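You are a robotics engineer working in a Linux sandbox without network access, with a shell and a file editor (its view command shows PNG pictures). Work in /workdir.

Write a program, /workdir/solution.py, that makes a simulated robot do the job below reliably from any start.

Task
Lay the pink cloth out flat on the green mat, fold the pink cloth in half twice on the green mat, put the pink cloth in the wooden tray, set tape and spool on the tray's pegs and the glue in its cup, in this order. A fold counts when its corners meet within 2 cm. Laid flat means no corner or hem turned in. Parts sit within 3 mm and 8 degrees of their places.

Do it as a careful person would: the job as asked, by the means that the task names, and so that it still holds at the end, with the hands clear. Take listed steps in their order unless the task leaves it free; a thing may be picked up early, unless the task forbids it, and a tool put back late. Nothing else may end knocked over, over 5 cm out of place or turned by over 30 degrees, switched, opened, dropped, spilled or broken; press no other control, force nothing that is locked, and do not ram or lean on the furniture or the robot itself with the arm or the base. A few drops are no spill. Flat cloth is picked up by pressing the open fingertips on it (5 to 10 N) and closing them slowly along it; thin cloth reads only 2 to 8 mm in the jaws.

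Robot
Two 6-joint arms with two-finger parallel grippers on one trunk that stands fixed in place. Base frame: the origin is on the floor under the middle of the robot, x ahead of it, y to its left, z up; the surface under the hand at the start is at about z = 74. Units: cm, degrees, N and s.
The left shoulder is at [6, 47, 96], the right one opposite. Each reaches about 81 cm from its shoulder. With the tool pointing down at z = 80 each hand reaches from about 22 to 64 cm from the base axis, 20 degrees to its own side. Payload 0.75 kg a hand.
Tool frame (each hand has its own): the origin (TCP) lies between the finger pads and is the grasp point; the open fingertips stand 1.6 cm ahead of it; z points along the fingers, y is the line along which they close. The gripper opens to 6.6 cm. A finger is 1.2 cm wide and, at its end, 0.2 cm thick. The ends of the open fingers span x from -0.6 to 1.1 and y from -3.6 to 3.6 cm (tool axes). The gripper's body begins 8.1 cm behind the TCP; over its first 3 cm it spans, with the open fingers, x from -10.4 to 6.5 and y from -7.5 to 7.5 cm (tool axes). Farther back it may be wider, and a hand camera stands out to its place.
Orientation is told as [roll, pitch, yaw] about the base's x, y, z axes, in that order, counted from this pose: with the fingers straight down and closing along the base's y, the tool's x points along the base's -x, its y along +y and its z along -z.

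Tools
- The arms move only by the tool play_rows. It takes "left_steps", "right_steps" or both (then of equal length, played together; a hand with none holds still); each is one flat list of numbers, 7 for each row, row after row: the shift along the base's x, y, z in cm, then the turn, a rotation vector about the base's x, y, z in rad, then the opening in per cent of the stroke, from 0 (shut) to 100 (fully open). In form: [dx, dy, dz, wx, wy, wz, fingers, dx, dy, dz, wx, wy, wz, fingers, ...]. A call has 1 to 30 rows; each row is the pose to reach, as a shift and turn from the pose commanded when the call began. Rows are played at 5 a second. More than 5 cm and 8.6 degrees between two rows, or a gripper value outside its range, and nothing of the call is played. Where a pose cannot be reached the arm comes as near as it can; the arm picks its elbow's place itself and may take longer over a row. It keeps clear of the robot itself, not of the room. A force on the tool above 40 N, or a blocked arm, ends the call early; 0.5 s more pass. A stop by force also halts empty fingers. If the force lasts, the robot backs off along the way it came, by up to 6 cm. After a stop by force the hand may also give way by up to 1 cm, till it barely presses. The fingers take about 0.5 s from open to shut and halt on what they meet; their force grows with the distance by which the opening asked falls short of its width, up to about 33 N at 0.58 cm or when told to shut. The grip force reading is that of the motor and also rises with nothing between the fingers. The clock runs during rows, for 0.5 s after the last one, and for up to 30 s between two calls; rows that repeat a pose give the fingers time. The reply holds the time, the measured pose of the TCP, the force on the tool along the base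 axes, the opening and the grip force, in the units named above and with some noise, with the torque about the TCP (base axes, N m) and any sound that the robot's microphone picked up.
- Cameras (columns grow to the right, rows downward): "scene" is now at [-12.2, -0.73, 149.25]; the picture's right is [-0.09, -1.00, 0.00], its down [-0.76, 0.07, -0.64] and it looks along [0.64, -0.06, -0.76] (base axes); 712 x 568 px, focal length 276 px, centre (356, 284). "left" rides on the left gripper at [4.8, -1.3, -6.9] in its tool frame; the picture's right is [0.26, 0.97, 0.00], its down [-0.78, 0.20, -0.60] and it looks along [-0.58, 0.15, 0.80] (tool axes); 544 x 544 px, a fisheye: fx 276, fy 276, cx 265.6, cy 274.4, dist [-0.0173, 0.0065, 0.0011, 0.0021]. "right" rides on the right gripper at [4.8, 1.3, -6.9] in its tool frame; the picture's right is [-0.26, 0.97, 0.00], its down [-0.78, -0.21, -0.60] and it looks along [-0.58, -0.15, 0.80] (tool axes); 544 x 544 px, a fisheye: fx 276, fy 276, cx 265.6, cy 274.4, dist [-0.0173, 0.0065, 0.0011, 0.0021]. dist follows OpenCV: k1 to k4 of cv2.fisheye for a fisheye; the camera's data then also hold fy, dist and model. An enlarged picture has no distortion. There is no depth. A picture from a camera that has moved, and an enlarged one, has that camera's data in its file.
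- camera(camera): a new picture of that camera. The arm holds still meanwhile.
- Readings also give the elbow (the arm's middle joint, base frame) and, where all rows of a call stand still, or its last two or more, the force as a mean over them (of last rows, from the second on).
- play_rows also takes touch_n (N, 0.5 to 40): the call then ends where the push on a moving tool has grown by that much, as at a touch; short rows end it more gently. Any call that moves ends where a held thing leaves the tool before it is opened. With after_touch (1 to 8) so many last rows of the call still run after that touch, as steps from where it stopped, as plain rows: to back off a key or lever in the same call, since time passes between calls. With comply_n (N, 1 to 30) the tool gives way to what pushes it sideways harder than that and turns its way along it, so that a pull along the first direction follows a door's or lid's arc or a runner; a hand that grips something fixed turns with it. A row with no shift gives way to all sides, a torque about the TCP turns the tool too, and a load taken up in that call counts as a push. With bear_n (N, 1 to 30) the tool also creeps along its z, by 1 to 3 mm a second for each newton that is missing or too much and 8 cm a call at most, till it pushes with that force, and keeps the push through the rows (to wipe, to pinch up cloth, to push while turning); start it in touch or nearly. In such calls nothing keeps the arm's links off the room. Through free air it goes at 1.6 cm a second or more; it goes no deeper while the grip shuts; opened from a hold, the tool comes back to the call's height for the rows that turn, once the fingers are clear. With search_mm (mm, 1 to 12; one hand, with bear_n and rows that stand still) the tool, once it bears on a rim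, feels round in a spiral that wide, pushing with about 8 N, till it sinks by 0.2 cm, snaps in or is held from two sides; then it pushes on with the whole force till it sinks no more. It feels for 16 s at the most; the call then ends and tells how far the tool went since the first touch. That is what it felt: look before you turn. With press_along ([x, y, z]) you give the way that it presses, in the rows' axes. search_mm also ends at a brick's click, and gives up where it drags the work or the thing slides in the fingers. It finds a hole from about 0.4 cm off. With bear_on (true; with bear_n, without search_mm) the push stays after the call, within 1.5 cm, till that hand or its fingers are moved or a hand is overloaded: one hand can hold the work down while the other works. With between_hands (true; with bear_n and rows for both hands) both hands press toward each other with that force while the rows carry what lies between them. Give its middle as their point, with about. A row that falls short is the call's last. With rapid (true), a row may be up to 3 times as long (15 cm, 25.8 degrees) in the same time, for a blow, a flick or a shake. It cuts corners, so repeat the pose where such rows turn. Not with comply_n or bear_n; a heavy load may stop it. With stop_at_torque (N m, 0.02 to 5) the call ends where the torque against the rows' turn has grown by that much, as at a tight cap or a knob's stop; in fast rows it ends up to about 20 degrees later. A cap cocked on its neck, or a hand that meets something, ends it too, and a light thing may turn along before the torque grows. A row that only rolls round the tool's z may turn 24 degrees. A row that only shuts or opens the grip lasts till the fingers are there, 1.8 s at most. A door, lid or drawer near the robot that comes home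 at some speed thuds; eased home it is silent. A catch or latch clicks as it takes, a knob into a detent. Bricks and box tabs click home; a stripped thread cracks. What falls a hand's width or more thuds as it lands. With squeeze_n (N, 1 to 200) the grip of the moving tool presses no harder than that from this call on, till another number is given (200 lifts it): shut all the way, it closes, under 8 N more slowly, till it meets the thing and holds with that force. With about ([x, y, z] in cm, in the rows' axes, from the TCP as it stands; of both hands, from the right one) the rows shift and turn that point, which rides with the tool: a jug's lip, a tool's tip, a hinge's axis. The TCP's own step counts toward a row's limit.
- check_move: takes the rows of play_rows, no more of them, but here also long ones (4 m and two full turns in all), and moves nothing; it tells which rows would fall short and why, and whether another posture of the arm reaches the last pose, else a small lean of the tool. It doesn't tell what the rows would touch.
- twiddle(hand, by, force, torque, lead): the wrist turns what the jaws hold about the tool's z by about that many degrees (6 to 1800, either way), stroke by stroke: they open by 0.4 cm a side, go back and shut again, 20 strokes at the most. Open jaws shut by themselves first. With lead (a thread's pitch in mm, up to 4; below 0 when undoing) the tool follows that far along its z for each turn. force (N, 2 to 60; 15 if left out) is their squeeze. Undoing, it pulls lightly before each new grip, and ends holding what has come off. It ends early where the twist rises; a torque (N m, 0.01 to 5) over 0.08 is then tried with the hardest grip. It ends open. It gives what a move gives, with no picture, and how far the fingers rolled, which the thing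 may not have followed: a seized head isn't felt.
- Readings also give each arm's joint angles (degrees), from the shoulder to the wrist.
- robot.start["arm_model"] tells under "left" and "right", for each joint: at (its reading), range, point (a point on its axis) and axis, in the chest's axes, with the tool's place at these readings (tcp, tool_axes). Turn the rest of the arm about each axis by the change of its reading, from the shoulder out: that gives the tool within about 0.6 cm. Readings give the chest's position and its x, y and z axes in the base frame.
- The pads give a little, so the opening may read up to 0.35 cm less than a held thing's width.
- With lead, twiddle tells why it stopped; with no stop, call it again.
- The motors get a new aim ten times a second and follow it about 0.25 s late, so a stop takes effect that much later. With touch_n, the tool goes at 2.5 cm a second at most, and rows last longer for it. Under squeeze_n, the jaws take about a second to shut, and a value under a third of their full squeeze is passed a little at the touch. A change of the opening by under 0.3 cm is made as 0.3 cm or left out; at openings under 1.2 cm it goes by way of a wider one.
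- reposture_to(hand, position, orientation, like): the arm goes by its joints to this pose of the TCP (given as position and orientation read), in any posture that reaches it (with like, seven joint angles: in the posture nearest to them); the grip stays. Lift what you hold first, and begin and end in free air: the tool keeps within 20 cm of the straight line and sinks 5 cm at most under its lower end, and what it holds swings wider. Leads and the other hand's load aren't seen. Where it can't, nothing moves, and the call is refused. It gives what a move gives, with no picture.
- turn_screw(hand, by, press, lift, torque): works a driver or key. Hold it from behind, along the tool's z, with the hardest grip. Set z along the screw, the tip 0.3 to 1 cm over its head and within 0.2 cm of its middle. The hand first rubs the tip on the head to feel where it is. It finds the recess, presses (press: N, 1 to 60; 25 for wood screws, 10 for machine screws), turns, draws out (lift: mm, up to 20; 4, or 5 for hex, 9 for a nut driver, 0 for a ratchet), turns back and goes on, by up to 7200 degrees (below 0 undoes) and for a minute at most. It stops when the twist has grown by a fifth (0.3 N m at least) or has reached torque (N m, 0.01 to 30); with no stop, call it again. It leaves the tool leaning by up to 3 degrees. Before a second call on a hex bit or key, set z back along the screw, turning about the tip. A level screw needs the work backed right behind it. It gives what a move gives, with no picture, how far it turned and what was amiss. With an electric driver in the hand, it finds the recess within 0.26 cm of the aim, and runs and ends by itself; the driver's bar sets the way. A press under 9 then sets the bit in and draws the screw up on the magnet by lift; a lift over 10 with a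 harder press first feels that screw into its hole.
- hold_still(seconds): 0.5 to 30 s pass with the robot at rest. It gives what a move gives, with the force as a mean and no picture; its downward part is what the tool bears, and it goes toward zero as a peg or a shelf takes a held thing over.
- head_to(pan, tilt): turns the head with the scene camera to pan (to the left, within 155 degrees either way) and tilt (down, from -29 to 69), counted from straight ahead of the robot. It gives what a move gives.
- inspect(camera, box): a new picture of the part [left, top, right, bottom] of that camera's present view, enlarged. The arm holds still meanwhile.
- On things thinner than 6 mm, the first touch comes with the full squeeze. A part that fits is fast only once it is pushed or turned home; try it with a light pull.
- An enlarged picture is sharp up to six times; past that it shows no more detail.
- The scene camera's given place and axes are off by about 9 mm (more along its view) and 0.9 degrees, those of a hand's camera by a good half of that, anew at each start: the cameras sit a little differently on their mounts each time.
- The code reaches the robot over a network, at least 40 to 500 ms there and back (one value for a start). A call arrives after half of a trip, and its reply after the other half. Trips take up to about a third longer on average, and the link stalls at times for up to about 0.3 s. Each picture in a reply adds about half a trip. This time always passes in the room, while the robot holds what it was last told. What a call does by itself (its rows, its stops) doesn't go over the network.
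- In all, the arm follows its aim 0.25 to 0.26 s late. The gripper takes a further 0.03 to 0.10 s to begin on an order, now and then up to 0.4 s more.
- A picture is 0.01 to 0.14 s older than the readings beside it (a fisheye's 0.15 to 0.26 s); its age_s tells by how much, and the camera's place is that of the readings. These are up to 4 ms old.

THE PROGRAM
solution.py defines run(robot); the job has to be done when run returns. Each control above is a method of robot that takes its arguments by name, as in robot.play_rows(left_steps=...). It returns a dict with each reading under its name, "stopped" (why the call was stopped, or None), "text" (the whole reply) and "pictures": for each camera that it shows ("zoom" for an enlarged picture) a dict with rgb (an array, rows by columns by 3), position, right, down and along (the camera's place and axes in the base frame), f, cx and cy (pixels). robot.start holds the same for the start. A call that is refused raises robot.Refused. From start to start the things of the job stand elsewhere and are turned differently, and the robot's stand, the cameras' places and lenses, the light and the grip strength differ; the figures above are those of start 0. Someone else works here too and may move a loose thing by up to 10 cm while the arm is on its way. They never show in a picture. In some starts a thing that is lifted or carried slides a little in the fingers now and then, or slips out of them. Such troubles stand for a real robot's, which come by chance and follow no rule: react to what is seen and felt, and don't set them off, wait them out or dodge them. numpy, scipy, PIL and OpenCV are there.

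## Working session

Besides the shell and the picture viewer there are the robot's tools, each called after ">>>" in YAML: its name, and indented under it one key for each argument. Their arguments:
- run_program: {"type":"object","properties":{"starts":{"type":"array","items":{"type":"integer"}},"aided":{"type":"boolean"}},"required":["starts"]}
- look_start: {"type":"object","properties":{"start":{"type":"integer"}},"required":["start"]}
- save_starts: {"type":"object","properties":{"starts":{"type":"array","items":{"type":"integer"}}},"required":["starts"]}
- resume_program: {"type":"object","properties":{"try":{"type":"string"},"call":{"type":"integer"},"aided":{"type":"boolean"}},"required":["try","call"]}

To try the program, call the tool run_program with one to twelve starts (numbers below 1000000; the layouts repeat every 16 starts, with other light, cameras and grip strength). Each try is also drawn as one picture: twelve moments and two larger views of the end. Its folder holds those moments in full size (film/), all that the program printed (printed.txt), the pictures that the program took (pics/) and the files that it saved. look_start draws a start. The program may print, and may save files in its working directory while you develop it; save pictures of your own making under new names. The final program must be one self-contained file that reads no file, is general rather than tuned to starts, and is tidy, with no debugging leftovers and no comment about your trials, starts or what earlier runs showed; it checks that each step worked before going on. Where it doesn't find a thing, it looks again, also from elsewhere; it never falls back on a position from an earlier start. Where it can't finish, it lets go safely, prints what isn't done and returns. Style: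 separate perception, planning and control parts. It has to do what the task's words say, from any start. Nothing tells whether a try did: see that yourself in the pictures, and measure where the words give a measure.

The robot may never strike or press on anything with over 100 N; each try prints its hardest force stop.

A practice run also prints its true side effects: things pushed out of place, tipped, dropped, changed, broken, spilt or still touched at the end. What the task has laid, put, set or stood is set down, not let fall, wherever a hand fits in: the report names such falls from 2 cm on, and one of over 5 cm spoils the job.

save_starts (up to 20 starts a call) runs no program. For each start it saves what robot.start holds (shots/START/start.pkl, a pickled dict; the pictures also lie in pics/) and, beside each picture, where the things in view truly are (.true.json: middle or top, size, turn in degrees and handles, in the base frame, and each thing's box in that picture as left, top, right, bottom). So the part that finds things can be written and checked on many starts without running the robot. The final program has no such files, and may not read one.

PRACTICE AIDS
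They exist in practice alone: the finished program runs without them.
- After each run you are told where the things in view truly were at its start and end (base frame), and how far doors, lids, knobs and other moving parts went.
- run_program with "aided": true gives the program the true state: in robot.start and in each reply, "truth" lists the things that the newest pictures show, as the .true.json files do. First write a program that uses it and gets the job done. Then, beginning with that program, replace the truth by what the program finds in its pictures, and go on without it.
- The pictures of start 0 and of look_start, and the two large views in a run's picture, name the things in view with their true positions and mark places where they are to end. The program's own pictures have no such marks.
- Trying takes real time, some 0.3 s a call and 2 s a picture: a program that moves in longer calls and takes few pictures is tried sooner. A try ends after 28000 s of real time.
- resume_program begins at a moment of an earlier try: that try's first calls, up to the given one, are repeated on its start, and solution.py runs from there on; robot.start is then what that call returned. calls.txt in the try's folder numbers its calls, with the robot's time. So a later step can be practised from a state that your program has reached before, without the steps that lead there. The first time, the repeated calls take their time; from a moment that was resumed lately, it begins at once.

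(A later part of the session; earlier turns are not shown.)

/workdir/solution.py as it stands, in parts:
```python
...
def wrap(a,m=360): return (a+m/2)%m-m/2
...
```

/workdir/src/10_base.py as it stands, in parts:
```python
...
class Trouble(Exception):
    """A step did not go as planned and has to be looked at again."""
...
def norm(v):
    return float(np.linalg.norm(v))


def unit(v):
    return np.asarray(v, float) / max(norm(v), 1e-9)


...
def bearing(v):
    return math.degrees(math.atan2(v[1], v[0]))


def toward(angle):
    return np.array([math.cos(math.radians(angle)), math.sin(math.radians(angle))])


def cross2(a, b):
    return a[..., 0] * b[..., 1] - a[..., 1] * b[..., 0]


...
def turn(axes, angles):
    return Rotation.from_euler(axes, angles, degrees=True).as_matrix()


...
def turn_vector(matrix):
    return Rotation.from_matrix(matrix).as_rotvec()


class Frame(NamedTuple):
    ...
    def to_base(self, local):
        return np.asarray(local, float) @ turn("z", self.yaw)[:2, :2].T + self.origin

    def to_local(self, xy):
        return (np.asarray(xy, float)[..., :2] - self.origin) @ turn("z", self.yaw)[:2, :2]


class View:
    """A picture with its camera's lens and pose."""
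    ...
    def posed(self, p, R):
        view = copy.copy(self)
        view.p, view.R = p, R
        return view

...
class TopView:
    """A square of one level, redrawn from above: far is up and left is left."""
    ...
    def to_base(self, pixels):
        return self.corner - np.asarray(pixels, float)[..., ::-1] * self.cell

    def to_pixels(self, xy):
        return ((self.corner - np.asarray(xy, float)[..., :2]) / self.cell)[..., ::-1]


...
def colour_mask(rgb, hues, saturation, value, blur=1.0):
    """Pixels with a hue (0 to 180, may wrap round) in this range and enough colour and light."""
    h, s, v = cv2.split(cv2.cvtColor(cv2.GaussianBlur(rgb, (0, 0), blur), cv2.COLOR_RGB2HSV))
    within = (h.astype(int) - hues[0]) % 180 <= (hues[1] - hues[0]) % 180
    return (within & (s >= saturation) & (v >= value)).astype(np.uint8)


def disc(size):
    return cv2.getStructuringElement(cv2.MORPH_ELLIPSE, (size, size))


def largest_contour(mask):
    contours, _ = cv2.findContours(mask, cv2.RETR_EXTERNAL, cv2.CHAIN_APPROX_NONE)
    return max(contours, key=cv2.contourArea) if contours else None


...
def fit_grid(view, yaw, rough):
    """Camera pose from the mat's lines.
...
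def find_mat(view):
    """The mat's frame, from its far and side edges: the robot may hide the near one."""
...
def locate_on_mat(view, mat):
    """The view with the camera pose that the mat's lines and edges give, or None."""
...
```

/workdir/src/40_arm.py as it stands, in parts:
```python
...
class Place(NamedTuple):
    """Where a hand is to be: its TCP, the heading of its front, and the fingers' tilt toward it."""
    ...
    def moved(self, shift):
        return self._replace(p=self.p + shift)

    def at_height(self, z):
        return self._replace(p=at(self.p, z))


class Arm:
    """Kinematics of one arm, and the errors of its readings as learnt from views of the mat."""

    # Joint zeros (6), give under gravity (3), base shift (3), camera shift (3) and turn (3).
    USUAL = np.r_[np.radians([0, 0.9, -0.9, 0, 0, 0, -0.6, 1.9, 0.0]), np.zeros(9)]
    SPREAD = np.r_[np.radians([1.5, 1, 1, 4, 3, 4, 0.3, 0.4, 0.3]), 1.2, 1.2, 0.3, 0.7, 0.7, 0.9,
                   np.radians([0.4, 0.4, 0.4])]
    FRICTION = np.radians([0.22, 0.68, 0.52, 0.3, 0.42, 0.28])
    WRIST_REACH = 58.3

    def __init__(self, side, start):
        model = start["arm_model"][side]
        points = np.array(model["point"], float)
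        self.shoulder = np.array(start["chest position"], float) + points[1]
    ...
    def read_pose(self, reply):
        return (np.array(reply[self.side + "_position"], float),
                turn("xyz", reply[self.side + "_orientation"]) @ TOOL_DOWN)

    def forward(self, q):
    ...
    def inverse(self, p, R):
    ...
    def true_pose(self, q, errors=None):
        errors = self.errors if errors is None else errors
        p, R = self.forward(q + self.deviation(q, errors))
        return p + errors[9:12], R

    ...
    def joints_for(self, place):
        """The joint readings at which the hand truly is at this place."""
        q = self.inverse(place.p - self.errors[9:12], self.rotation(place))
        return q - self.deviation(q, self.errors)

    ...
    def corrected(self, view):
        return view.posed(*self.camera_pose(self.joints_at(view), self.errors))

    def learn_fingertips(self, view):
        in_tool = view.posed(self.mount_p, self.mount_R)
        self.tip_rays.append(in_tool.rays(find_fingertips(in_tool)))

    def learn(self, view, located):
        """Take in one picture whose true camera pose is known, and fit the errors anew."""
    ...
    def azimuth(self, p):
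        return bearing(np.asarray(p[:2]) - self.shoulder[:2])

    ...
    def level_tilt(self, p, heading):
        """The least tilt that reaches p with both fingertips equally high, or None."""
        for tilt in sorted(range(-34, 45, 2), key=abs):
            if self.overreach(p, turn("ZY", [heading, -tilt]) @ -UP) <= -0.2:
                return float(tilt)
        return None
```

```bash
cd /workdir && sed -i 's/1.2, 1.2, 0.3, 0.7, 0.7, 0.9/1.5, 1.5, 0.3, 0.7, 0.7, 0.9/; s/np.radians(\[0, 0.9, -0.9,/np.radians([0, 1.0, -1.2,/' src/40_arm.py && cat > src/20_cloth_vision.py <<'EOF'

# ======================================================================== perception: cloth

class Corner(NamedTuple):
    xy: np.ndarray
    inward: np.ndarray
    angle: float


def cloth_mask(rgb):
    return cv2.morphologyEx(colour_mask(rgb, (156, 3), 45, 70), cv2.MORPH_OPEN, disc(3))


class Outline:
    """The cloth's silhouette on the table, as evenly spaced points, counter-clockwise."""
    PITCH = 0.2

    def __init__(self, points):
        if cv2.contourArea(points.astype(np.float32), oriented=True) < 0:
            points = points[::-1]
        loop = np.vstack([points, points[:1]])
        run = np.r_[0.0, np.cumsum(np.linalg.norm(np.diff(loop, axis=0), axis=1))]
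        steps = np.arange(0.0, run[-1], self.PITCH)
        self.points = np.c_[np.interp(steps, run, loop[:, 0]), np.interp(steps, run, loop[:, 1])]
        self.area = cv2.contourArea(self.points.astype(np.float32))
        self.middle = cv2.minAreaRect(self.points.astype(np.float32))[0] * np.ones(2)

    def depth(self, xy):
        """How far inside the outline a point lies; below zero outside."""
        return cv2.pointPolygonTest(self.points.astype(np.float32), (float(xy[0]), float(xy[1])), True)

    def legs(self, length):
        k = int(length / self.PITCH)
        return np.roll(self.points, -k, 0) - self.points, np.roll(self.points, k, 0) - self.points

    def angles(self, length):
        ahead, behind = self.legs(length)
        return np.degrees(np.arctan2(cross2(ahead, behind), (ahead * behind).sum(1))) % 360.0

    def corner_at(self, index):
        ahead = self.legs(3.5)[0][index]
        angle = self.angles(3.5)[index]
        return Corner(self.points[index], toward(bearing(ahead) + angle / 2), angle)

    def corners(self, widest=135.0):
        angles = (self.angles(1.2) + self.angles(2.6)) / 2
        least = np.min([np.roll(angles, k) for k in range(-10, 11)], 0)
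        return [self.corner_at(i) for i in np.nonzero((angles == least) & (angles < widest))[0]]

    def farthest(self, score):
        """The corner at the point with the highest score."""
        return self.corner_at(int(np.argmax(score(self.points))))


def find_cloth(view, centre, half, z=MAT_Z + 0.3):
    top = TopView(view, centre, half, z)
    contour = largest_contour(cloth_mask(top.rgb))
    if contour is None or cv2.contourArea(contour) * top.cell ** 2 < 12.0:
        return None
    return Outline(top.to_base(cv2.approxPolyDP(contour, 1.0, True)[:, 0]))

EOF
cat > src/50_plan.py <<'EOF'

# ======================================================================== planning

class Pinch(NamedTuple):
    """Fingertips pressed on the cloth round a point, and the opening they start from."""
    place: Place
    middle: np.ndarray
    width: float

    def contacts(self):
        across = toward(self.place.heading + 90.0) * self.width / 2
        return np.array([self.middle + across, self.middle - across])


def tips_on(xy, z, heading, tilt):
    """The place at which the fingertips' lowest edge is at this point."""
    R = turn("ZY", [heading, -tilt]) @ TOOL_DOWN
    edge = TIP_MIDDLE_X + 0.55 * np.clip(tilt / 6.0, -1.0, 1.0)
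    return Place(at(xy, z) - R @ [edge, 0.0, TIP_AHEAD], heading, tilt)


def plan_pinch(arm, corner, width=6.0, turns=(0, 20, -20, 45, -45, 180, 135, -135, 90, -90)):
    """A pinch with both fingertips on the cloth next to a corner, or None if out of reach."""
    half_angle = math.radians(np.clip(corner.angle, 70.0, 140.0) / 2)
    best = None
    for rank, swing in enumerate(turns):
        heading = bearing(corner.inward) + swing
        across = abs(math.cos(math.radians(swing))) * width / 2
        along = abs(math.sin(math.radians(swing))) * width / 2
        middle = corner.xy + corner.inward * (along + across / math.tan(half_angle) + 0.6 / math.sin(half_angle))
        tilt = arm.level_tilt(at(middle, MAT_Z + 5.0), heading)
        if tilt is None or abs(arm.spin(middle, heading)) > 140.0:
            continue
        cost = 6.0 * rank + abs(tilt)
        if best is None or cost < best[0]:
            best = cost, Pinch(tips_on(middle, MAT_Z, heading, tilt), middle, width)
    return best and best[1]

EOF
cat > src/60_control.py <<'EOF'

# ======================================================================== control

class Rig:
    """Moves the hands in true coordinates and takes calibrated pictures."""

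    def __init__(self, robot):
        self.robot, self.reply = robot, robot.start
        self.arms = {side: Arm(side, robot.start) for side in SIDES}
        self.lag = {side: np.zeros(6) for side in SIDES}
        self.opening = {side: STROKE for side in SIDES}
        self.aim = {}
        for side, arm in self.arms.items():
            p, R = arm.read_pose(robot.start)
            self.aim[side] = Place(p, bearing(-R[:, 0]))
        self.scene = self.given_scene = View(robot.start["pictures"]["scene"])
        self.mat = None

    # ---- readings

    def joints(self, side):
        arm = self.arms[side]
        return arm.inverse(*arm.read_pose(self.reply))

    def pose(self, side):
        return self.arms[side].true_pose(self.joints(side))

    def place(self, side):
        return self.aim[side]._replace(p=self.pose(side)[0])

    def tips(self, side):
        p, R = self.pose(side)
        return p + R @ [TIP_MIDDLE_X, 0.0, TIP_AHEAD]

    def width(self, side):
        return self.reply[side + "_width"]

    # ---- pictures

    def scene_view(self, points):
        """An enlarged picture of the scene camera that shows these points."""
        pixels = self.scene.pixels(points)
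        size = np.array(self.scene.rgb.shape[1::-1])
        box = np.r_[np.clip(pixels.min(0), 0, size - 20), np.clip(pixels.max(0), 20, size)]
        reply = self.robot.inspect(camera="scene", box=[int(v) for v in box])
        return View(reply["pictures"]["zoom"]).posed(self.scene.p, self.scene.R)

    def table_view(self, centre, half, height=5.0):
        half = np.broadcast_to(half, 2)
        return self.scene_view([at(centre[:2] + half * [i, j], z) for i in (-1, 1) for j in (-1, 1)
                                for z in (TABLE_Z, TABLE_Z + height)])

    def hand_view(self, side, learn=False):
        """A hand camera's picture; with learn, the mat in it also refines the arm's model."""
        arm = self.arms[side]
        view = View(self.robot.camera(camera=side)["pictures"][side])
        if learn:
            guess = arm.corrected(view)
            located = locate_on_mat(guess, self.mat)
            if located and (len(arm.sightings) < 3 or norm(located.p - guess.p) < 1.0):
                if len(arm.tip_rays) < 5 and self.width(side) > STROKE - 0.1:
                    arm.learn_fingertips(view)
                arm.learn(view, located)
        return arm.corrected(view)

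    # ---- motion

    def _leg(self, starts, ends, speed):
        """Joint readings for the rows of one straight leg, the same number for each hand."""
        spins = {s: [self.arms[s].spin(e.p, e.heading) for e in (starts[s], ends[s])] for s in ends}
        size = max(max(norm(ends[s].p - starts[s].p), abs(spins[s][1] - spins[s][0]) / 3,
                       abs(ends[s].tilt - starts[s].tilt) / 3) for s in ends)
        shares = np.linspace(0.0, 1.0, 2 + int(size / 1.5))
        tracks, effort = {}, np.full(len(shares) - 1, 1e-6)
        for side, end in ends.items():
            arm, start, track = self.arms[side], starts[side], []
            for u in shares:
                p = start.p + u * (end.p - start.p)
                heading = arm.azimuth(p) + np.interp(u, (0, 1), spins[side])
                track.append(arm.joints_for(Place(p, heading, start.tilt + u * (end.tilt - start.tilt))))
            tracks[side] = np.unwrap(track, axis=0)
            p, R = arm.forward(tracks[side])
            turns = np.linalg.norm(turn_vector(R[1:] @ R[:-1].transpose(0, 2, 1)), axis=1)
            effort = np.max([effort, np.linalg.norm(np.diff(p, axis=0), axis=1) / speed, np.degrees(turns) / 6.8], 0)
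        run = np.r_[0.0, np.cumsum(effort)]
        marks = np.linspace(0.0, run[-1], math.ceil(run[-1]) + 1)
        return {s: np.array([np.interp(marks, run, joint) for joint in t.T]).T for s, t in tracks.items()}

    def _commands(self, side, track):
        """Commanded joints for a track, led ahead of it by each joint's friction band."""
        now = self.joints(side)
        fade = np.clip(1.0 - np.arange(len(track)) / min(len(track) - 1, 6), 0.0, 1.0)[:, None]
        track = track + fade * (now - track[0])
        lags, anchor = [self.lag[side]], now.copy()
        for q in track[1:]:
            moves = np.abs(q - anchor) > 0.001
            lags.append(np.where(moves, np.sign(q - anchor) * Arm.FRICTION, lags[-1]))
            anchor[moves] = q[moves]
        self.lag[side] = lags[-1]
        return track + np.array(lags)

    def follow(self, paths, speed=3.6, settle=0, opening=None, may_stop=False, **options):
        """Moves one or both hands through lists of places; speed is in cm a row."""
        starts, legs = {side: self.place(side) for side in paths}, []
        for ends in zip(*paths.values()):
            ends = dict(zip(paths, ends))
            legs.append(self._leg(starts, ends, speed))
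            starts = ends
        poses = {}
        for side in paths:
            track = np.vstack([legs[0][side][:1]] + [leg[side][1:] for leg in legs])
            poses[side] = self._commands(side, track)
            self.aim[side] = starts[side]
            if opening is not None:
                self.opening[side] = opening
        while self._too_long(poses).any():
            gaps = np.nonzero(self._too_long(poses))[0]
            poses = {s: np.insert(q, gaps + 1, (q[gaps] + q[gaps + 1]) / 2, 0) for s, q in poses.items()}
        poses = {s: self.arms[s].forward(np.vstack([q] + [q[-1:]] * settle)) for s, q in poses.items()}
        count = len(next(iter(poses.values()))[0]) - 1
        bounds = np.linspace(0, count, math.ceil(count / 30) + 1).round().astype(int)
        for first, last in zip(bounds[:-1], bounds[1:]):
            rows = {side: np.c_[p[first + 1:last + 1] - p[first], turn_vector(R[first + 1:last + 1] @ R[first].T),
                                np.full(last - first, self.opening[side])] for side, (p, R) in poses.items()}
            stopped = self.play(rows, **options)
            if stopped:
                for side in paths:
                    self.lag[side] = np.zeros(6)
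                    self.aim[side] = self.place(side)._replace(heading=bearing(self.pose(side)[1][:, 1]) - 90.0)
                if may_stop:
                    return stopped
                raise Trouble(stopped)
        return None

    def _too_long(self, commands):
        long = False
        for side, q in commands.items():
            p, R = self.arms[side].forward(q)
            turns = np.linalg.norm(turn_vector(R[1:] @ R[:-1].transpose(0, 2, 1)), axis=1)
            long = long | (np.linalg.norm(np.diff(p, axis=0), axis=1) > 4.9) | (np.degrees(turns) > 8.4)
        return long

    def play(self, rows, **options):
        """Plays rows whose last column is the opening in cm; returns why it stopped, if it did."""
        scale = [1, 1, 1, 1, 1, 1, 100.0 / STROKE]
        steps = {side + "_steps": [round(float(v), 5) for v in (np.asarray(r) * scale).ravel()]
                 for side, r in rows.items()}
        self.reply = self.robot.play_rows(**steps, **options)
        return self.reply["stopped"]

    def go(self, side, *places, **options):
        return self.follow({side: places}, **options)

    def reach(self, side, place, tolerance, tries=3, speed=2.0):
        """Goes to a place and corrects until the hand is there."""
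        for _ in range(tries):
            if norm(self.pose(side)[0] - place.p) < tolerance:
                break
            self.go(side, place, settle=1, speed=speed)

    def fingers(self, sides, *openings, **options):
        """Works the fingers through these openings while the hands stand still."""
        for side in sides:
            self.opening[side] = openings[-1]
        return self.play({side: [[0, 0, 0, 0, 0, 0, w] for w in openings] for side in sides}, **options)

    def rest_place(self, side):
        p = at(self.arms[side].shoulder[:2] + 27.0 * toward(-SIGN[side] * 8.0), 104.0)
        return Place(p, self.arms[side].azimuth(p))

    def park(self, *sides):
        """Lifts open hands and takes them out of the scene camera's way."""
        raised = {s: self.place(s).at_height(max(self.place(s).p[2], 88.0)) for s in sides}
        self.follow({s: [raised[s], self.rest_place(s)] for s in sides})

    def pinch(self, side, pinch, force=6.0):
        """Presses the open fingertips on the cloth and shuts them along it."""
        self.go(side, pinch.place.moved(0.7 * UP), opening=pinch.width, speed=2.0, settle=1)
        self.reach(side, pinch.place.moved(0.7 * UP), 0.3, tries=1)
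        widths = [pinch.width] * 5 + [0.7 * pinch.width, 0.4 * pinch.width, 0.0]
        return self.fingers([side], *widths, bear_n=force, press_along=[0, 0, -1])

    def holds_cloth(self, side):
        return self.opening[side] == 0.0 and self.width(side) > 0.06

    # ---- calibration

    def calibrate(self):
        """Ties the scene camera and both arms to the mat, whose lines give true poses."""
        self.follow({side: [self.rest_place(side)] for side in SIDES}, opening=STROKE)
        self.scene = self.given_scene = View(self.robot.camera(camera="scene")["pictures"]["scene"])
        mat = find_mat(self.scene)
        if mat is None:
            raise Trouble("the mat is not in view")
        view = self.table_view(mat.origin, MAT_HALF + 4.0, 0.0)
        mat = find_mat(view) or mat
        fit = fit_grid(view, mat.yaw, rough=False)
        if fit is not None:
            R, phase, height = fit
            view = view.posed(at(view.p, MAT_Z + height), turn("z", mat.yaw) @ R)
            mat = mat._replace(origin=(find_mat(view) or mat).origin)
            mat = mat._replace(origin=mat.to_base(wrap(mat.to_local(view.p) - phase, 2.0)))
            self.scene = self.scene.posed(view.p, view.R)
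        self.mat = mat
        near = ((-15, 16, 88, 0), (-14, 17, 84, 55), (6, 17, 85, -10), (-3, 4, 86, -35))
        turns = {"left": (0, 1, 2, 3), "right": (3, 2, 1, 0)}
        for step in range(4):
            paths = {}
            for side in SIDES:
                x, y, z, spin = near[turns[side][step]]
                p = at(mat.to_base([x, SIGN[side] * y]), z)
                paths[side] = [Place(p, self.arms[side].azimuth(p) + SIGN[side] * spin)]
            self.follow(paths, settle=2)
            for side in SIDES:
                self.hand_view(side, learn=True)
        if min(len(arm.sightings) for arm in self.arms.values()) < 2:
            raise Trouble("the hand cameras do not see the mat")

EOF
cat > src/70_spread.py <<'EOF'

# ======================================================================== the job: cloth

class ClothWork:
    """Spreads the cloth by hanging it from its corners, folds it and carries it."""

    def __init__(self, rig):
        self.rig = rig
        self.contacts = {}

    def look(self):
        view = self.rig.table_view(np.array([47.0, 12.0]), (27.0, 48.0))
        outline = find_cloth(view, (47.0, 5.0), 60.0)
        if outline is None:
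            raise Trouble("the cloth is not in view")
        return outline

    def let_go(self, *sides):
        self.rig.fingers(sides, 4.0)
        self.rig.park(*sides)

    def take(self, side, corner, radius=3.5, **style):
        """Pinches the cloth at a corner that the hand's camera confirms; tells whether it holds."""
        rig, arm = self.rig, self.rig.arms[side]
        pinch = plan_pinch(arm, corner, **style)
        if pinch is None:
            return False
        above = pinch.place.moved(7.0 * UP)
        rig.go(side, above.at_height(max(rig.place(side).p[2] - 8.0, 88.0)), above, opening=STROKE, settle=1)
        outline = find_cloth(rig.hand_view(side, learn=True), corner.xy, 12.0)
        seen = [c for c in outline.corners(150.0) if norm(c.xy - corner.xy) < radius
                and c.inward @ corner.inward > 0.6] if outline else []
        if not seen:
            return False
        corner = min(seen, key=lambda c: norm(c.xy - corner.xy) + c.angle / 30.0)
        pinch = plan_pinch(arm, corner, **style) or pinch
        rig.pinch(side, pinch)
        self.contacts[side] = pinch.contacts()
        rig.go(side, rig.place(side).moved(3.0 * UP), may_stop=True)
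        if rig.holds_cloth(side):
            return True
        rig.go(side, rig.place(side).moved(4.0 * UP), opening=STROKE)
        return False

    def take_some(self, side, choose, tries=4):
        for attempt in range(tries):
            corner = choose(self.look(), attempt)
            if corner is not None and self.take(side, corner):
                return
            self.rig.park(side)
        raise Trouble("no corner could be pinched")

    def trail_single(self, side):
        """Hangs the cloth from one hand and lays it down as a trail toward that hand's side."""
        rig, s = self.rig, SIGN[side]
        heading = -s * 75.0
        rig.go(side, rig.place(side).at_height(100.0), Place(np.array([36.0, -s * 11.0, 117.0]), heading))
        rig.go(side, Place(np.array([37.0, s * 29.0, 78.5]), heading), speed=3.0)

    def trail_pair(self, span, depth, y, start_x, end_x):
        """Hangs the cloth taut between both hands and lays it down as a trail along x."""
        rig = self.rig
        now = {s: rig.place(s) for s in SIDES}
        swing = wrap(90.0 - bearing(now["left"].p - now["right"].p))
        headings = {s: now[s].heading + swing for s in SIDES}

        def pair(x, z):
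            return {s: Place(np.array([x, y + SIGN[s] * span / 2, z]), headings[s]) for s in SIDES}

        top, low = pair(start_x, MAT_Z + depth + 4.0), pair(end_x, 77.2)
        rig.follow({s: [now[s].moved(10.0 * UP), top[s]] for s in SIDES}, settle=2)
        rig.follow({s: [low[s]] for s in SIDES}, speed=2.5)

    def taut_span(self, picker):
        anchor = self.rig.tips(OTHER[picker])[:2]
        return min(norm(c - anchor) for c in self.contacts[picker])

    def spread(self):
        rig, holder = self.rig, "left"
        rig.park(*SIDES)

        def heap_corner(outline, attempt):
            arm = rig.arms[holder]
            corners = [c for c in outline.corners() if plan_pinch(arm, c)]
            corners.sort(key=lambda c: abs(c.angle - 80.0) + 0.4 * abs(arm.spin(c.xy, bearing(c.inward)))
                         - 3.0 * norm(c.xy - outline.middle))
            return corners[attempt % len(corners)] if corners else None

        self.take_some(holder, heap_corner)
        for _ in range(3):
            self.trail_single(holder)
            grip = rig.tips(holder)[:2]
            tip = self.look().farthest(lambda p: np.linalg.norm(p - grip, axis=1))
            print("trail", norm(tip.xy - grip))
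            if norm(tip.xy - grip) > 35.0:
                break
            self.let_go(holder)
            holder = OTHER[holder]
            self.take_some(holder, lambda o, _: o.farthest(lambda p: np.linalg.norm(p - grip, axis=1)))
        picker = OTHER[holder]

        def side_corner(outline, attempt):
            tip = outline.farthest(lambda p: np.linalg.norm(p - grip, axis=1))
            axis = unit(tip.xy - grip)
            options = [outline.farthest(lambda p: np.where(np.linalg.norm(p - grip, axis=1) > 18.0,
                                                           s * cross2(axis, p - grip), -99)) for s in (1, -1)]
            options.sort(key=lambda c: -abs(cross2(axis, c.xy - grip)) + c.angle / 30.0)
            return options[attempt // 2 % 2]

        self.take_some(picker, side_corner)
        self.trail_pair(self.taut_span(picker), 29.0, -SIGN[holder] * 5.0, 25.0, 54.0)
        self.look()
        self.let_go(picker)
        self.take_some(picker, lambda o, _: o.farthest(lambda p: -p[:, 0]))
        self.trail_pair(self.taut_span(picker), 31.0, -2.0, 60.0, 31.0)
        self.look()
        self.let_go(*SIDES)
        self.look()

EOF
cat > dev/harness.py <<'EOF'

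# ======================================================================== dev harness
import time as _time, pickle as _pickle, traceback as _tb
np.set_printoptions(precision=1, suppress=True, linewidth=250)
_log = open("log.txt", "a")
_T0 = _time.time()
_S = {"t": 0.0, "n": 0, "call": 0, "pic": 0}
_print = print
def print(*a):
    _log.write("[%d %.0fs] " % (_S["call"], _S["t"]) + " ".join("%.2f" % x if isinstance(x, float) else str(x) for x in a) + "\n"); _log.flush()
class _Robot:
    def __init__(s, r): s._r = r; s.start = r.start; s.Refused = r.Refused
    def __getattr__(s, n):
        f = getattr(s._r, n)
        def g(**k):
            r = f(**k); _S["call"] += 1; _S["t"] = r.get("t", _S["t"])
            if r.get("stopped"): print("   STOP", r["stopped"])
            if n == "play_rows":
                x = [l for l in r["text"].split("\n") if not l.startswith(("left", "right", "chest", "head", "t:", "stop"))]
                if x: print("   TEXT", x)
            if r.get("pictures"):
                _S["truth"] = r.get("truth") or []
            return r
        return g
def _truth(name):
    x = [t for t in _S.get("truth", []) if t["name"] == name]
    return x[-1] if x else None
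def _save(name, rgb):
    _S["n"] += 1; n = "d%03d_%s.jpg" % (_S["n"], name); cv2.imwrite(n, np.ascontiguousarray(rgb[..., ::-1]), [1, 88]); return n
def _wrap(owner, name, after=None, before=None):
    f = owner[name] if isinstance(owner, dict) else getattr(owner, name)
    def g(*a, **k):
        if before: before(*a, **k)
        r = f(*a, **k)
        if after: after(r, *a, **k)
        return r
    if isinstance(owner, dict): owner[name] = g
    else: setattr(owner, name, g)
def _cloth_after(o, view, centre, half, *a, **k):
    hand = view.lens is not None
    top = TopView(view, centre, 14, MAT_Z + .3, .07) if hand else TopView(view, o.middle if o else centre, 28, MAT_Z + .3, .14)
    im = top.rgb.copy()
    if o:
        cv2.polylines(im, [top.to_pixels(o.points).round().astype(np.int32)], True, (255, 255, 255), 1)
        for c in o.corners():
            cv2.line(im, *[tuple(top.to_pixels(p).round().astype(int).tolist()) for p in (c.xy, c.xy + 1.5 * c.inward)], (0, 0, 255), 1)
    t = _truth("pink cloth")
    if t:
        for i, c in enumerate(t["own_corners"]):
            u = top.to_pixels(np.array(c[:2]) + _S.get("shift", 0)).round().astype(int).tolist(); cv2.circle(im, u, 4, (255, 255, 0), 1); cv2.putText(im, str(i), (u[0] + 5, u[1]), 0, .4, (255, 255, 0))
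    _S["top"] = top; _S["im"] = im; _S["name"] = _save("hand" if hand else "scene", im)
    if not hand: print("  look", _S["name"], o and "area %.0f" % o.area, t and t["own_corners"], t and t["lies_open"])
_wrap(globals(), "find_cloth", _cloth_after)
def _pinch_before(rig, side, pinch, *a, **k):
    for c in pinch.contacts(): cv2.circle(_S["im"], _S["top"].to_pixels(c).round().astype(int).tolist(), 4, (0, 255, 255), -1)
    cv2.imwrite(_S["name"], np.ascontiguousarray(_S["im"][..., ::-1]))
def _pinch_after(r, rig, side, pinch, *a, **k):
    p, R = rig.pose(side)
    print("  pinch", side, _S["name"], pinch.middle, "head %.0f tilt %.0f" % pinch.place[1:], "err", rig.tips(side) - at(pinch.middle, MAT_Z), "roll %.1f" % math.degrees(R[2, 1]), "w", rig.width(side), "F", rig.reply[side + "_wrist_force"])
_wrap(Rig, "pinch", _pinch_after, _pinch_before)
_wrap(ClothWork, "take", lambda r, w, side, corner, *a, **k: print("  take", side, corner.xy, "ang %.0f" % corner.angle, "->", r, w.rig.width(side)))
def _cal_after(r, rig):
    t = _truth("green mat"); _S["rig"] = rig
    if t: _S["shift"] = rig.mat.origin - t["top"][:2]
    print("calibrated", rig.mat, _S.get("shift"), [len(a.sightings) for a in rig.arms.values()])
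    _pickle.dump((rig.mat, rig.scene, rig.arms), open("rig.pkl", "wb")) if False else None
_wrap(Rig, "calibrate", _cal_after)
def _pair_after(r, w, *a, **k):
    print("  pair", a, [w.rig.reply[s + "_wrist_force"] for s in SIDES], [w.rig.width(s) for s in SIDES])
_wrap(ClothWork, "trail_pair", _pair_after)
_run = run
def run(robot):
    try: _run(_Robot(robot))
    except Exception: print(_tb.format_exc()); _print("EXC", _tb.format_exc()[-200:])
    print("real time %.0f" % (_time.time() - _T0))
EOF
cat > dev/r1.py <<'EOF'
def run(robot):
    rig=Rig(robot); rig.calibrate(); ClothWork(rig).spread()
EOF
cat src/*.py dev/r1.py dev/harness.py > solution.py; python3 -m py_compile solution.py
```

```text
(no output)
```

>>> run_program:
  starts: [0,1,2,3,4,5]
  aided: true

```text
start 0: the program ran to its end; ended at 195 s after 98 calls; force stops 0; side effects: kit cloth is still touched; picture: runs/006_start0/film.png
truly, at the start (base frame, cm): pink cloth middle [48.3, 33.6, 76.1], its own corners [[37.5, 38.9, 75.9], [41.9, 29.7, 75.0], [42.6, 21.3, 76.7], [56.2, 37.4, 74.1]], 23% lying open; green mat top [49.0, -10.0, 74.2], turned -90.0 degrees; wooden tray top [56.0, -47.0, 74.5], turned -90.0 degrees; narrow green tape roll middle [29.1, -37.7, 74.8], turned 178.0 degrees; copper wire spool middle [29.8, -47.5, 76.0], turned -67.0 degrees; small white glue bottle middle [42.5, -64.5, 78.7], turned -23.0 degrees; wooden tray middle [51.5, -47.0, 75.7], turned -90.0 degrees
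truly, at the end (base frame, cm): pink cloth middle [39.6, 12.7, 75.8], its own corners [[37.1, 30.7, 74.1], [32.9, 16.2, 74.4], [37.3, -4.5, 78.1], [38.3, -1.5, 74.8]], 25% lying open; green mat top [49.0, -10.0, 74.2], turned -90.0 degrees; wooden tray top [56.0, -47.0, 74.5], turned -90.0 degrees; narrow green tape roll middle [29.1, -37.7, 74.8], turned 178.0 degrees; copper wire spool middle [29.8, -47.5, 76.0], turned -67.0 degrees; small white glue bottle middle [42.5, -64.5, 78.7], turned -23.0 degrees
EXC icker, side_corner)
    ~~~~~~~~~~~~~~^^^^^^^^^^^^^^^^^^^^^
  File "solution.py", line 795, in take_some
    raise Trouble("no corner could be pinched")
<run_path>.Trouble: no corner could be pinched

start 1: the program ran to its end; ended at 104 s after 50 calls; force stops 0; side effects: none; picture: runs/006_start1/film.png
truly, at the start (base frame, cm): pink cloth middle [45.9, 35.7, 76.7], its own corners [[35.0, 41.4, 74.1], [40.2, 32.4, 77.1], [40.0, 25.0, 74.1], [53.9, 41.6, 74.1]], 23% lying open; green mat top [44.0, -5.0, 74.2], turned -90.0 degrees; wooden tray top [51.0, -42.0, 74.5], turned -90.0 degrees; narrow green tape roll middle [24.0, -33.5, 74.8], turned -177.0 degrees; copper wire spool middle [24.8, -43.6, 76.0], turned -179.0 degrees; small white glue bottle middle [25.1, -55.1, 78.7], turned 149.0 degrees; wooden tray middle [46.5, -42.0, 75.7], turned -90.0 degrees
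truly, at the end (base frame, cm): pink cloth middle [42.3, -4.1, 74.8], its own corners [[54.5, -24.0, 74.3], [56.1, 8.1, 75.9], [27.1, 14.7, 75.2], [28.0, -14.9, 74.3]], 80% lying open; green mat top [44.0, -5.0, 74.2], turned -90.0 degrees; wooden tray top [51.0, -42.0, 74.5], turned -90.0 degrees; narrow green tape roll middle [24.0, -33.5, 74.8], turned -177.0 degrees; copper wire spool middle [24.8, -43.6, 76.0], turned -179.0 degrees; small white glue bottle middle [25.1, -55.1, 78.7], turned 149.0 degrees; wooden tray middle [46.5, -42.0, 75.7], turned -90.0 degrees

start 2: the program ran to its end; ended at 174 s after 81 calls; force stops 0; side effects: none; picture: runs/006_start2/film.png
truly, at the start (base frame, cm): pink cloth middle [48.4, 31.3, 76.6], its own corners [[42.0, 41.1, 74.6], [41.3, 31.9, 75.2], [39.2, 21.7, 75.8], [56.8, 34.5, 74.1]], 26% lying open; green mat top [49.0, -10.0, 74.2], turned -90.0 degrees; wooden tray top [56.0, -47.0, 74.5], turned -90.0 degrees; narrow green tape roll middle [30.1, -37.9, 74.8], turned 178.0 degrees; copper wire spool middle [27.9, -45.9, 76.0], turned -173.0 degrees; small white glue bottle middle [29.2, -61.4, 78.7], turned -124.0 degrees; wooden tray middle [51.5, -47.0, 75.7], turned -90.0 degrees
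truly, at the end (base frame, cm): pink cloth middle [43.3, -3.9, 75.3], its own corners [[25.5, -12.6, 74.3], [29.1, -6.3, 76.9], [57.4, -10.2, 74.6], [55.9, -13.0, 74.3]], 40% lying open; green mat top [49.0, -10.0, 74.2], turned -90.0 degrees; wooden tray top [56.0, -47.0, 74.5], turned -90.0 degrees; narrow green tape roll middle [30.1, -37.9, 74.8], turned 178.0 degrees; copper wire spool middle [27.9, -45.9, 76.0], turned -173.0 degrees; small white glue bottle middle [29.2, -61.4, 78.7], turned -124.0 degrees; wooden tray middle [51.5, -47.0, 75.7], turned -90.0 degrees

start 3: the program ran to its end; ended at 164 s after 72 calls; force stops 0; side effects: none; picture: runs/006_start3/film.png
truly, at the start (base frame, cm): pink cloth middle [55.5, 30.5, 76.4], its own corners [[46.3, 37.8, 74.1], [49.5, 27.9, 76.2], [46.9, 21.9, 74.4], [62.0, 33.1, 77.7]], 19% lying open; green mat top [49.0, -10.0, 74.2], turned -90.0 degrees; wooden tray top [56.0, -47.0, 74.5], turned -90.0 degrees; narrow green tape roll middle [28.9, -39.4, 74.8], turned -175.0 degrees; copper wire spool middle [28.7, -46.6, 76.0], turned 172.0 degrees; small white glue bottle middle [39.8, -63.7, 78.7], turned 152.0 degrees; wooden tray middle [51.5, -47.0, 75.7], turned -90.0 degrees
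truly, at the end (base frame, cm): pink cloth middle [42.9, -2.1, 74.7], its own corners [[58.5, 16.7, 74.2], [27.4, 11.3, 74.3], [25.8, -18.7, 74.2], [57.6, -18.0, 74.3]], 80% lying open; green mat top [49.0, -10.0, 74.2], turned -90.0 degrees; wooden tray top [56.0, -47.0, 74.5], turned -90.0 degrees; narrow green tape roll middle [28.9, -39.4, 74.8], turned -175.0 degrees; copper wire spool middle [28.7, -46.6, 76.0], turned 172.0 degrees; small white glue bottle middle [39.8, -63.7, 78.7], turned 152.0 degrees; wooden tray middle [51.5, -47.0, 75.7], turned -90.0 degrees

start 4: the program ran to its end; ended at 98 s after 52 calls; force stops 0; side effects: kit cloth is still touched; picture: runs/006_start4/film.png
truly, at the start (base frame, cm): pink cloth middle [44.1, 36.0, 76.5], its own corners [[38.2, 45.6, 74.2], [38.7, 35.5, 74.1], [34.3, 26.9, 74.1], [50.5, 38.9, 74.0]], 27% lying open; green mat top [44.0, -5.0, 74.2], turned -90.0 degrees; wooden tray top [51.0, -42.0, 74.5], turned -90.0 degrees; narrow green tape roll middle [25.0, -32.5, 74.8], turned -180.0 degrees; copper wire spool middle [23.3, -39.9, 76.0], turned 179.0 degrees; small white glue bottle middle [24.5, -50.5, 78.7], turned 43.0 degrees; wooden tray middle [46.5, -42.0, 75.7], turned -90.0 degrees
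truly, at the end (base frame, cm): pink cloth middle [38.9, 11.2, 75.6], its own corners [[39.8, -9.4, 74.3], [34.6, 5.9, 74.7], [37.4, 33.4, 79.4], [35.7, 8.7, 74.3]], 30% lying open; green mat top [44.0, -5.0, 74.2], turned -90.0 degrees; wooden tray top [51.0, -42.0, 74.5], turned -90.0 degrees; narrow green tape roll middle [25.0, -32.5, 74.8], turned -180.0 degrees; copper wire spool middle [23.3, -39.9, 76.0], turned 179.0 degrees; small white glue bottle middle [24.5, -50.5, 78.7], turned 43.0 degrees; wooden tray middle [46.5, -42.0, 75.7], turned -90.0 degrees
EXC icker, side_corner)
    ~~~~~~~~~~~~~~^^^^^^^^^^^^^^^^^^^^^
  File "solution.py", line 795, in take_some
    raise Trouble("no corner could be pinched")
<run_path>.Trouble: no corner could be pinched

start 5: the program ran to its end; ended at 167 s after 72 calls; force stops 0; side effects: none; picture: runs/006_start5/film.png
truly, at the start (base frame, cm): pink cloth middle [38.0, 35.4, 76.5], its own corners [[31.1, 45.6, 74.8], [32.3, 35.2, 76.5], [29.1, 24.3, 75.2], [49.7, 37.7, 74.1]], 27% lying open; green mat top [44.0, -5.0, 74.2], turned -90.0 degrees; wooden tray top [51.0, -42.0, 74.5], turned -90.0 degrees; narrow green tape roll middle [24.4, -36.3, 74.8], turned 173.0 degrees; copper wire spool middle [24.1, -59.1, 76.0], turned -120.0 degrees; small white glue bottle middle [24.8, -43.7, 78.7], turned 142.0 degrees; wooden tray middle [46.5, -42.0, 75.7], turned -90.0 degrees
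truly, at the end (base frame, cm): pink cloth middle [34.5, -6.0, 75.0], its own corners [[24.9, 13.2, 74.3], [43.9, -8.2, 74.3], [38.2, -16.7, 75.0], [45.1, -8.4, 74.3]], 39% lying open; green mat top [44.0, -5.0, 74.2], turned -90.0 degrees; wooden tray top [51.0, -42.0, 74.5], turned -90.0 degrees; narrow green tape roll middle [24.4, -36.3, 74.8], turned 173.0 degrees; copper wire spool middle [24.1, -59.1, 76.0], turned -120.0 degrees; small white glue bottle middle [24.8, -43.7, 78.7], turned 142.0 degrees; wooden tray middle [46.5, -42.0, 75.7], turned -90.0 degrees
```

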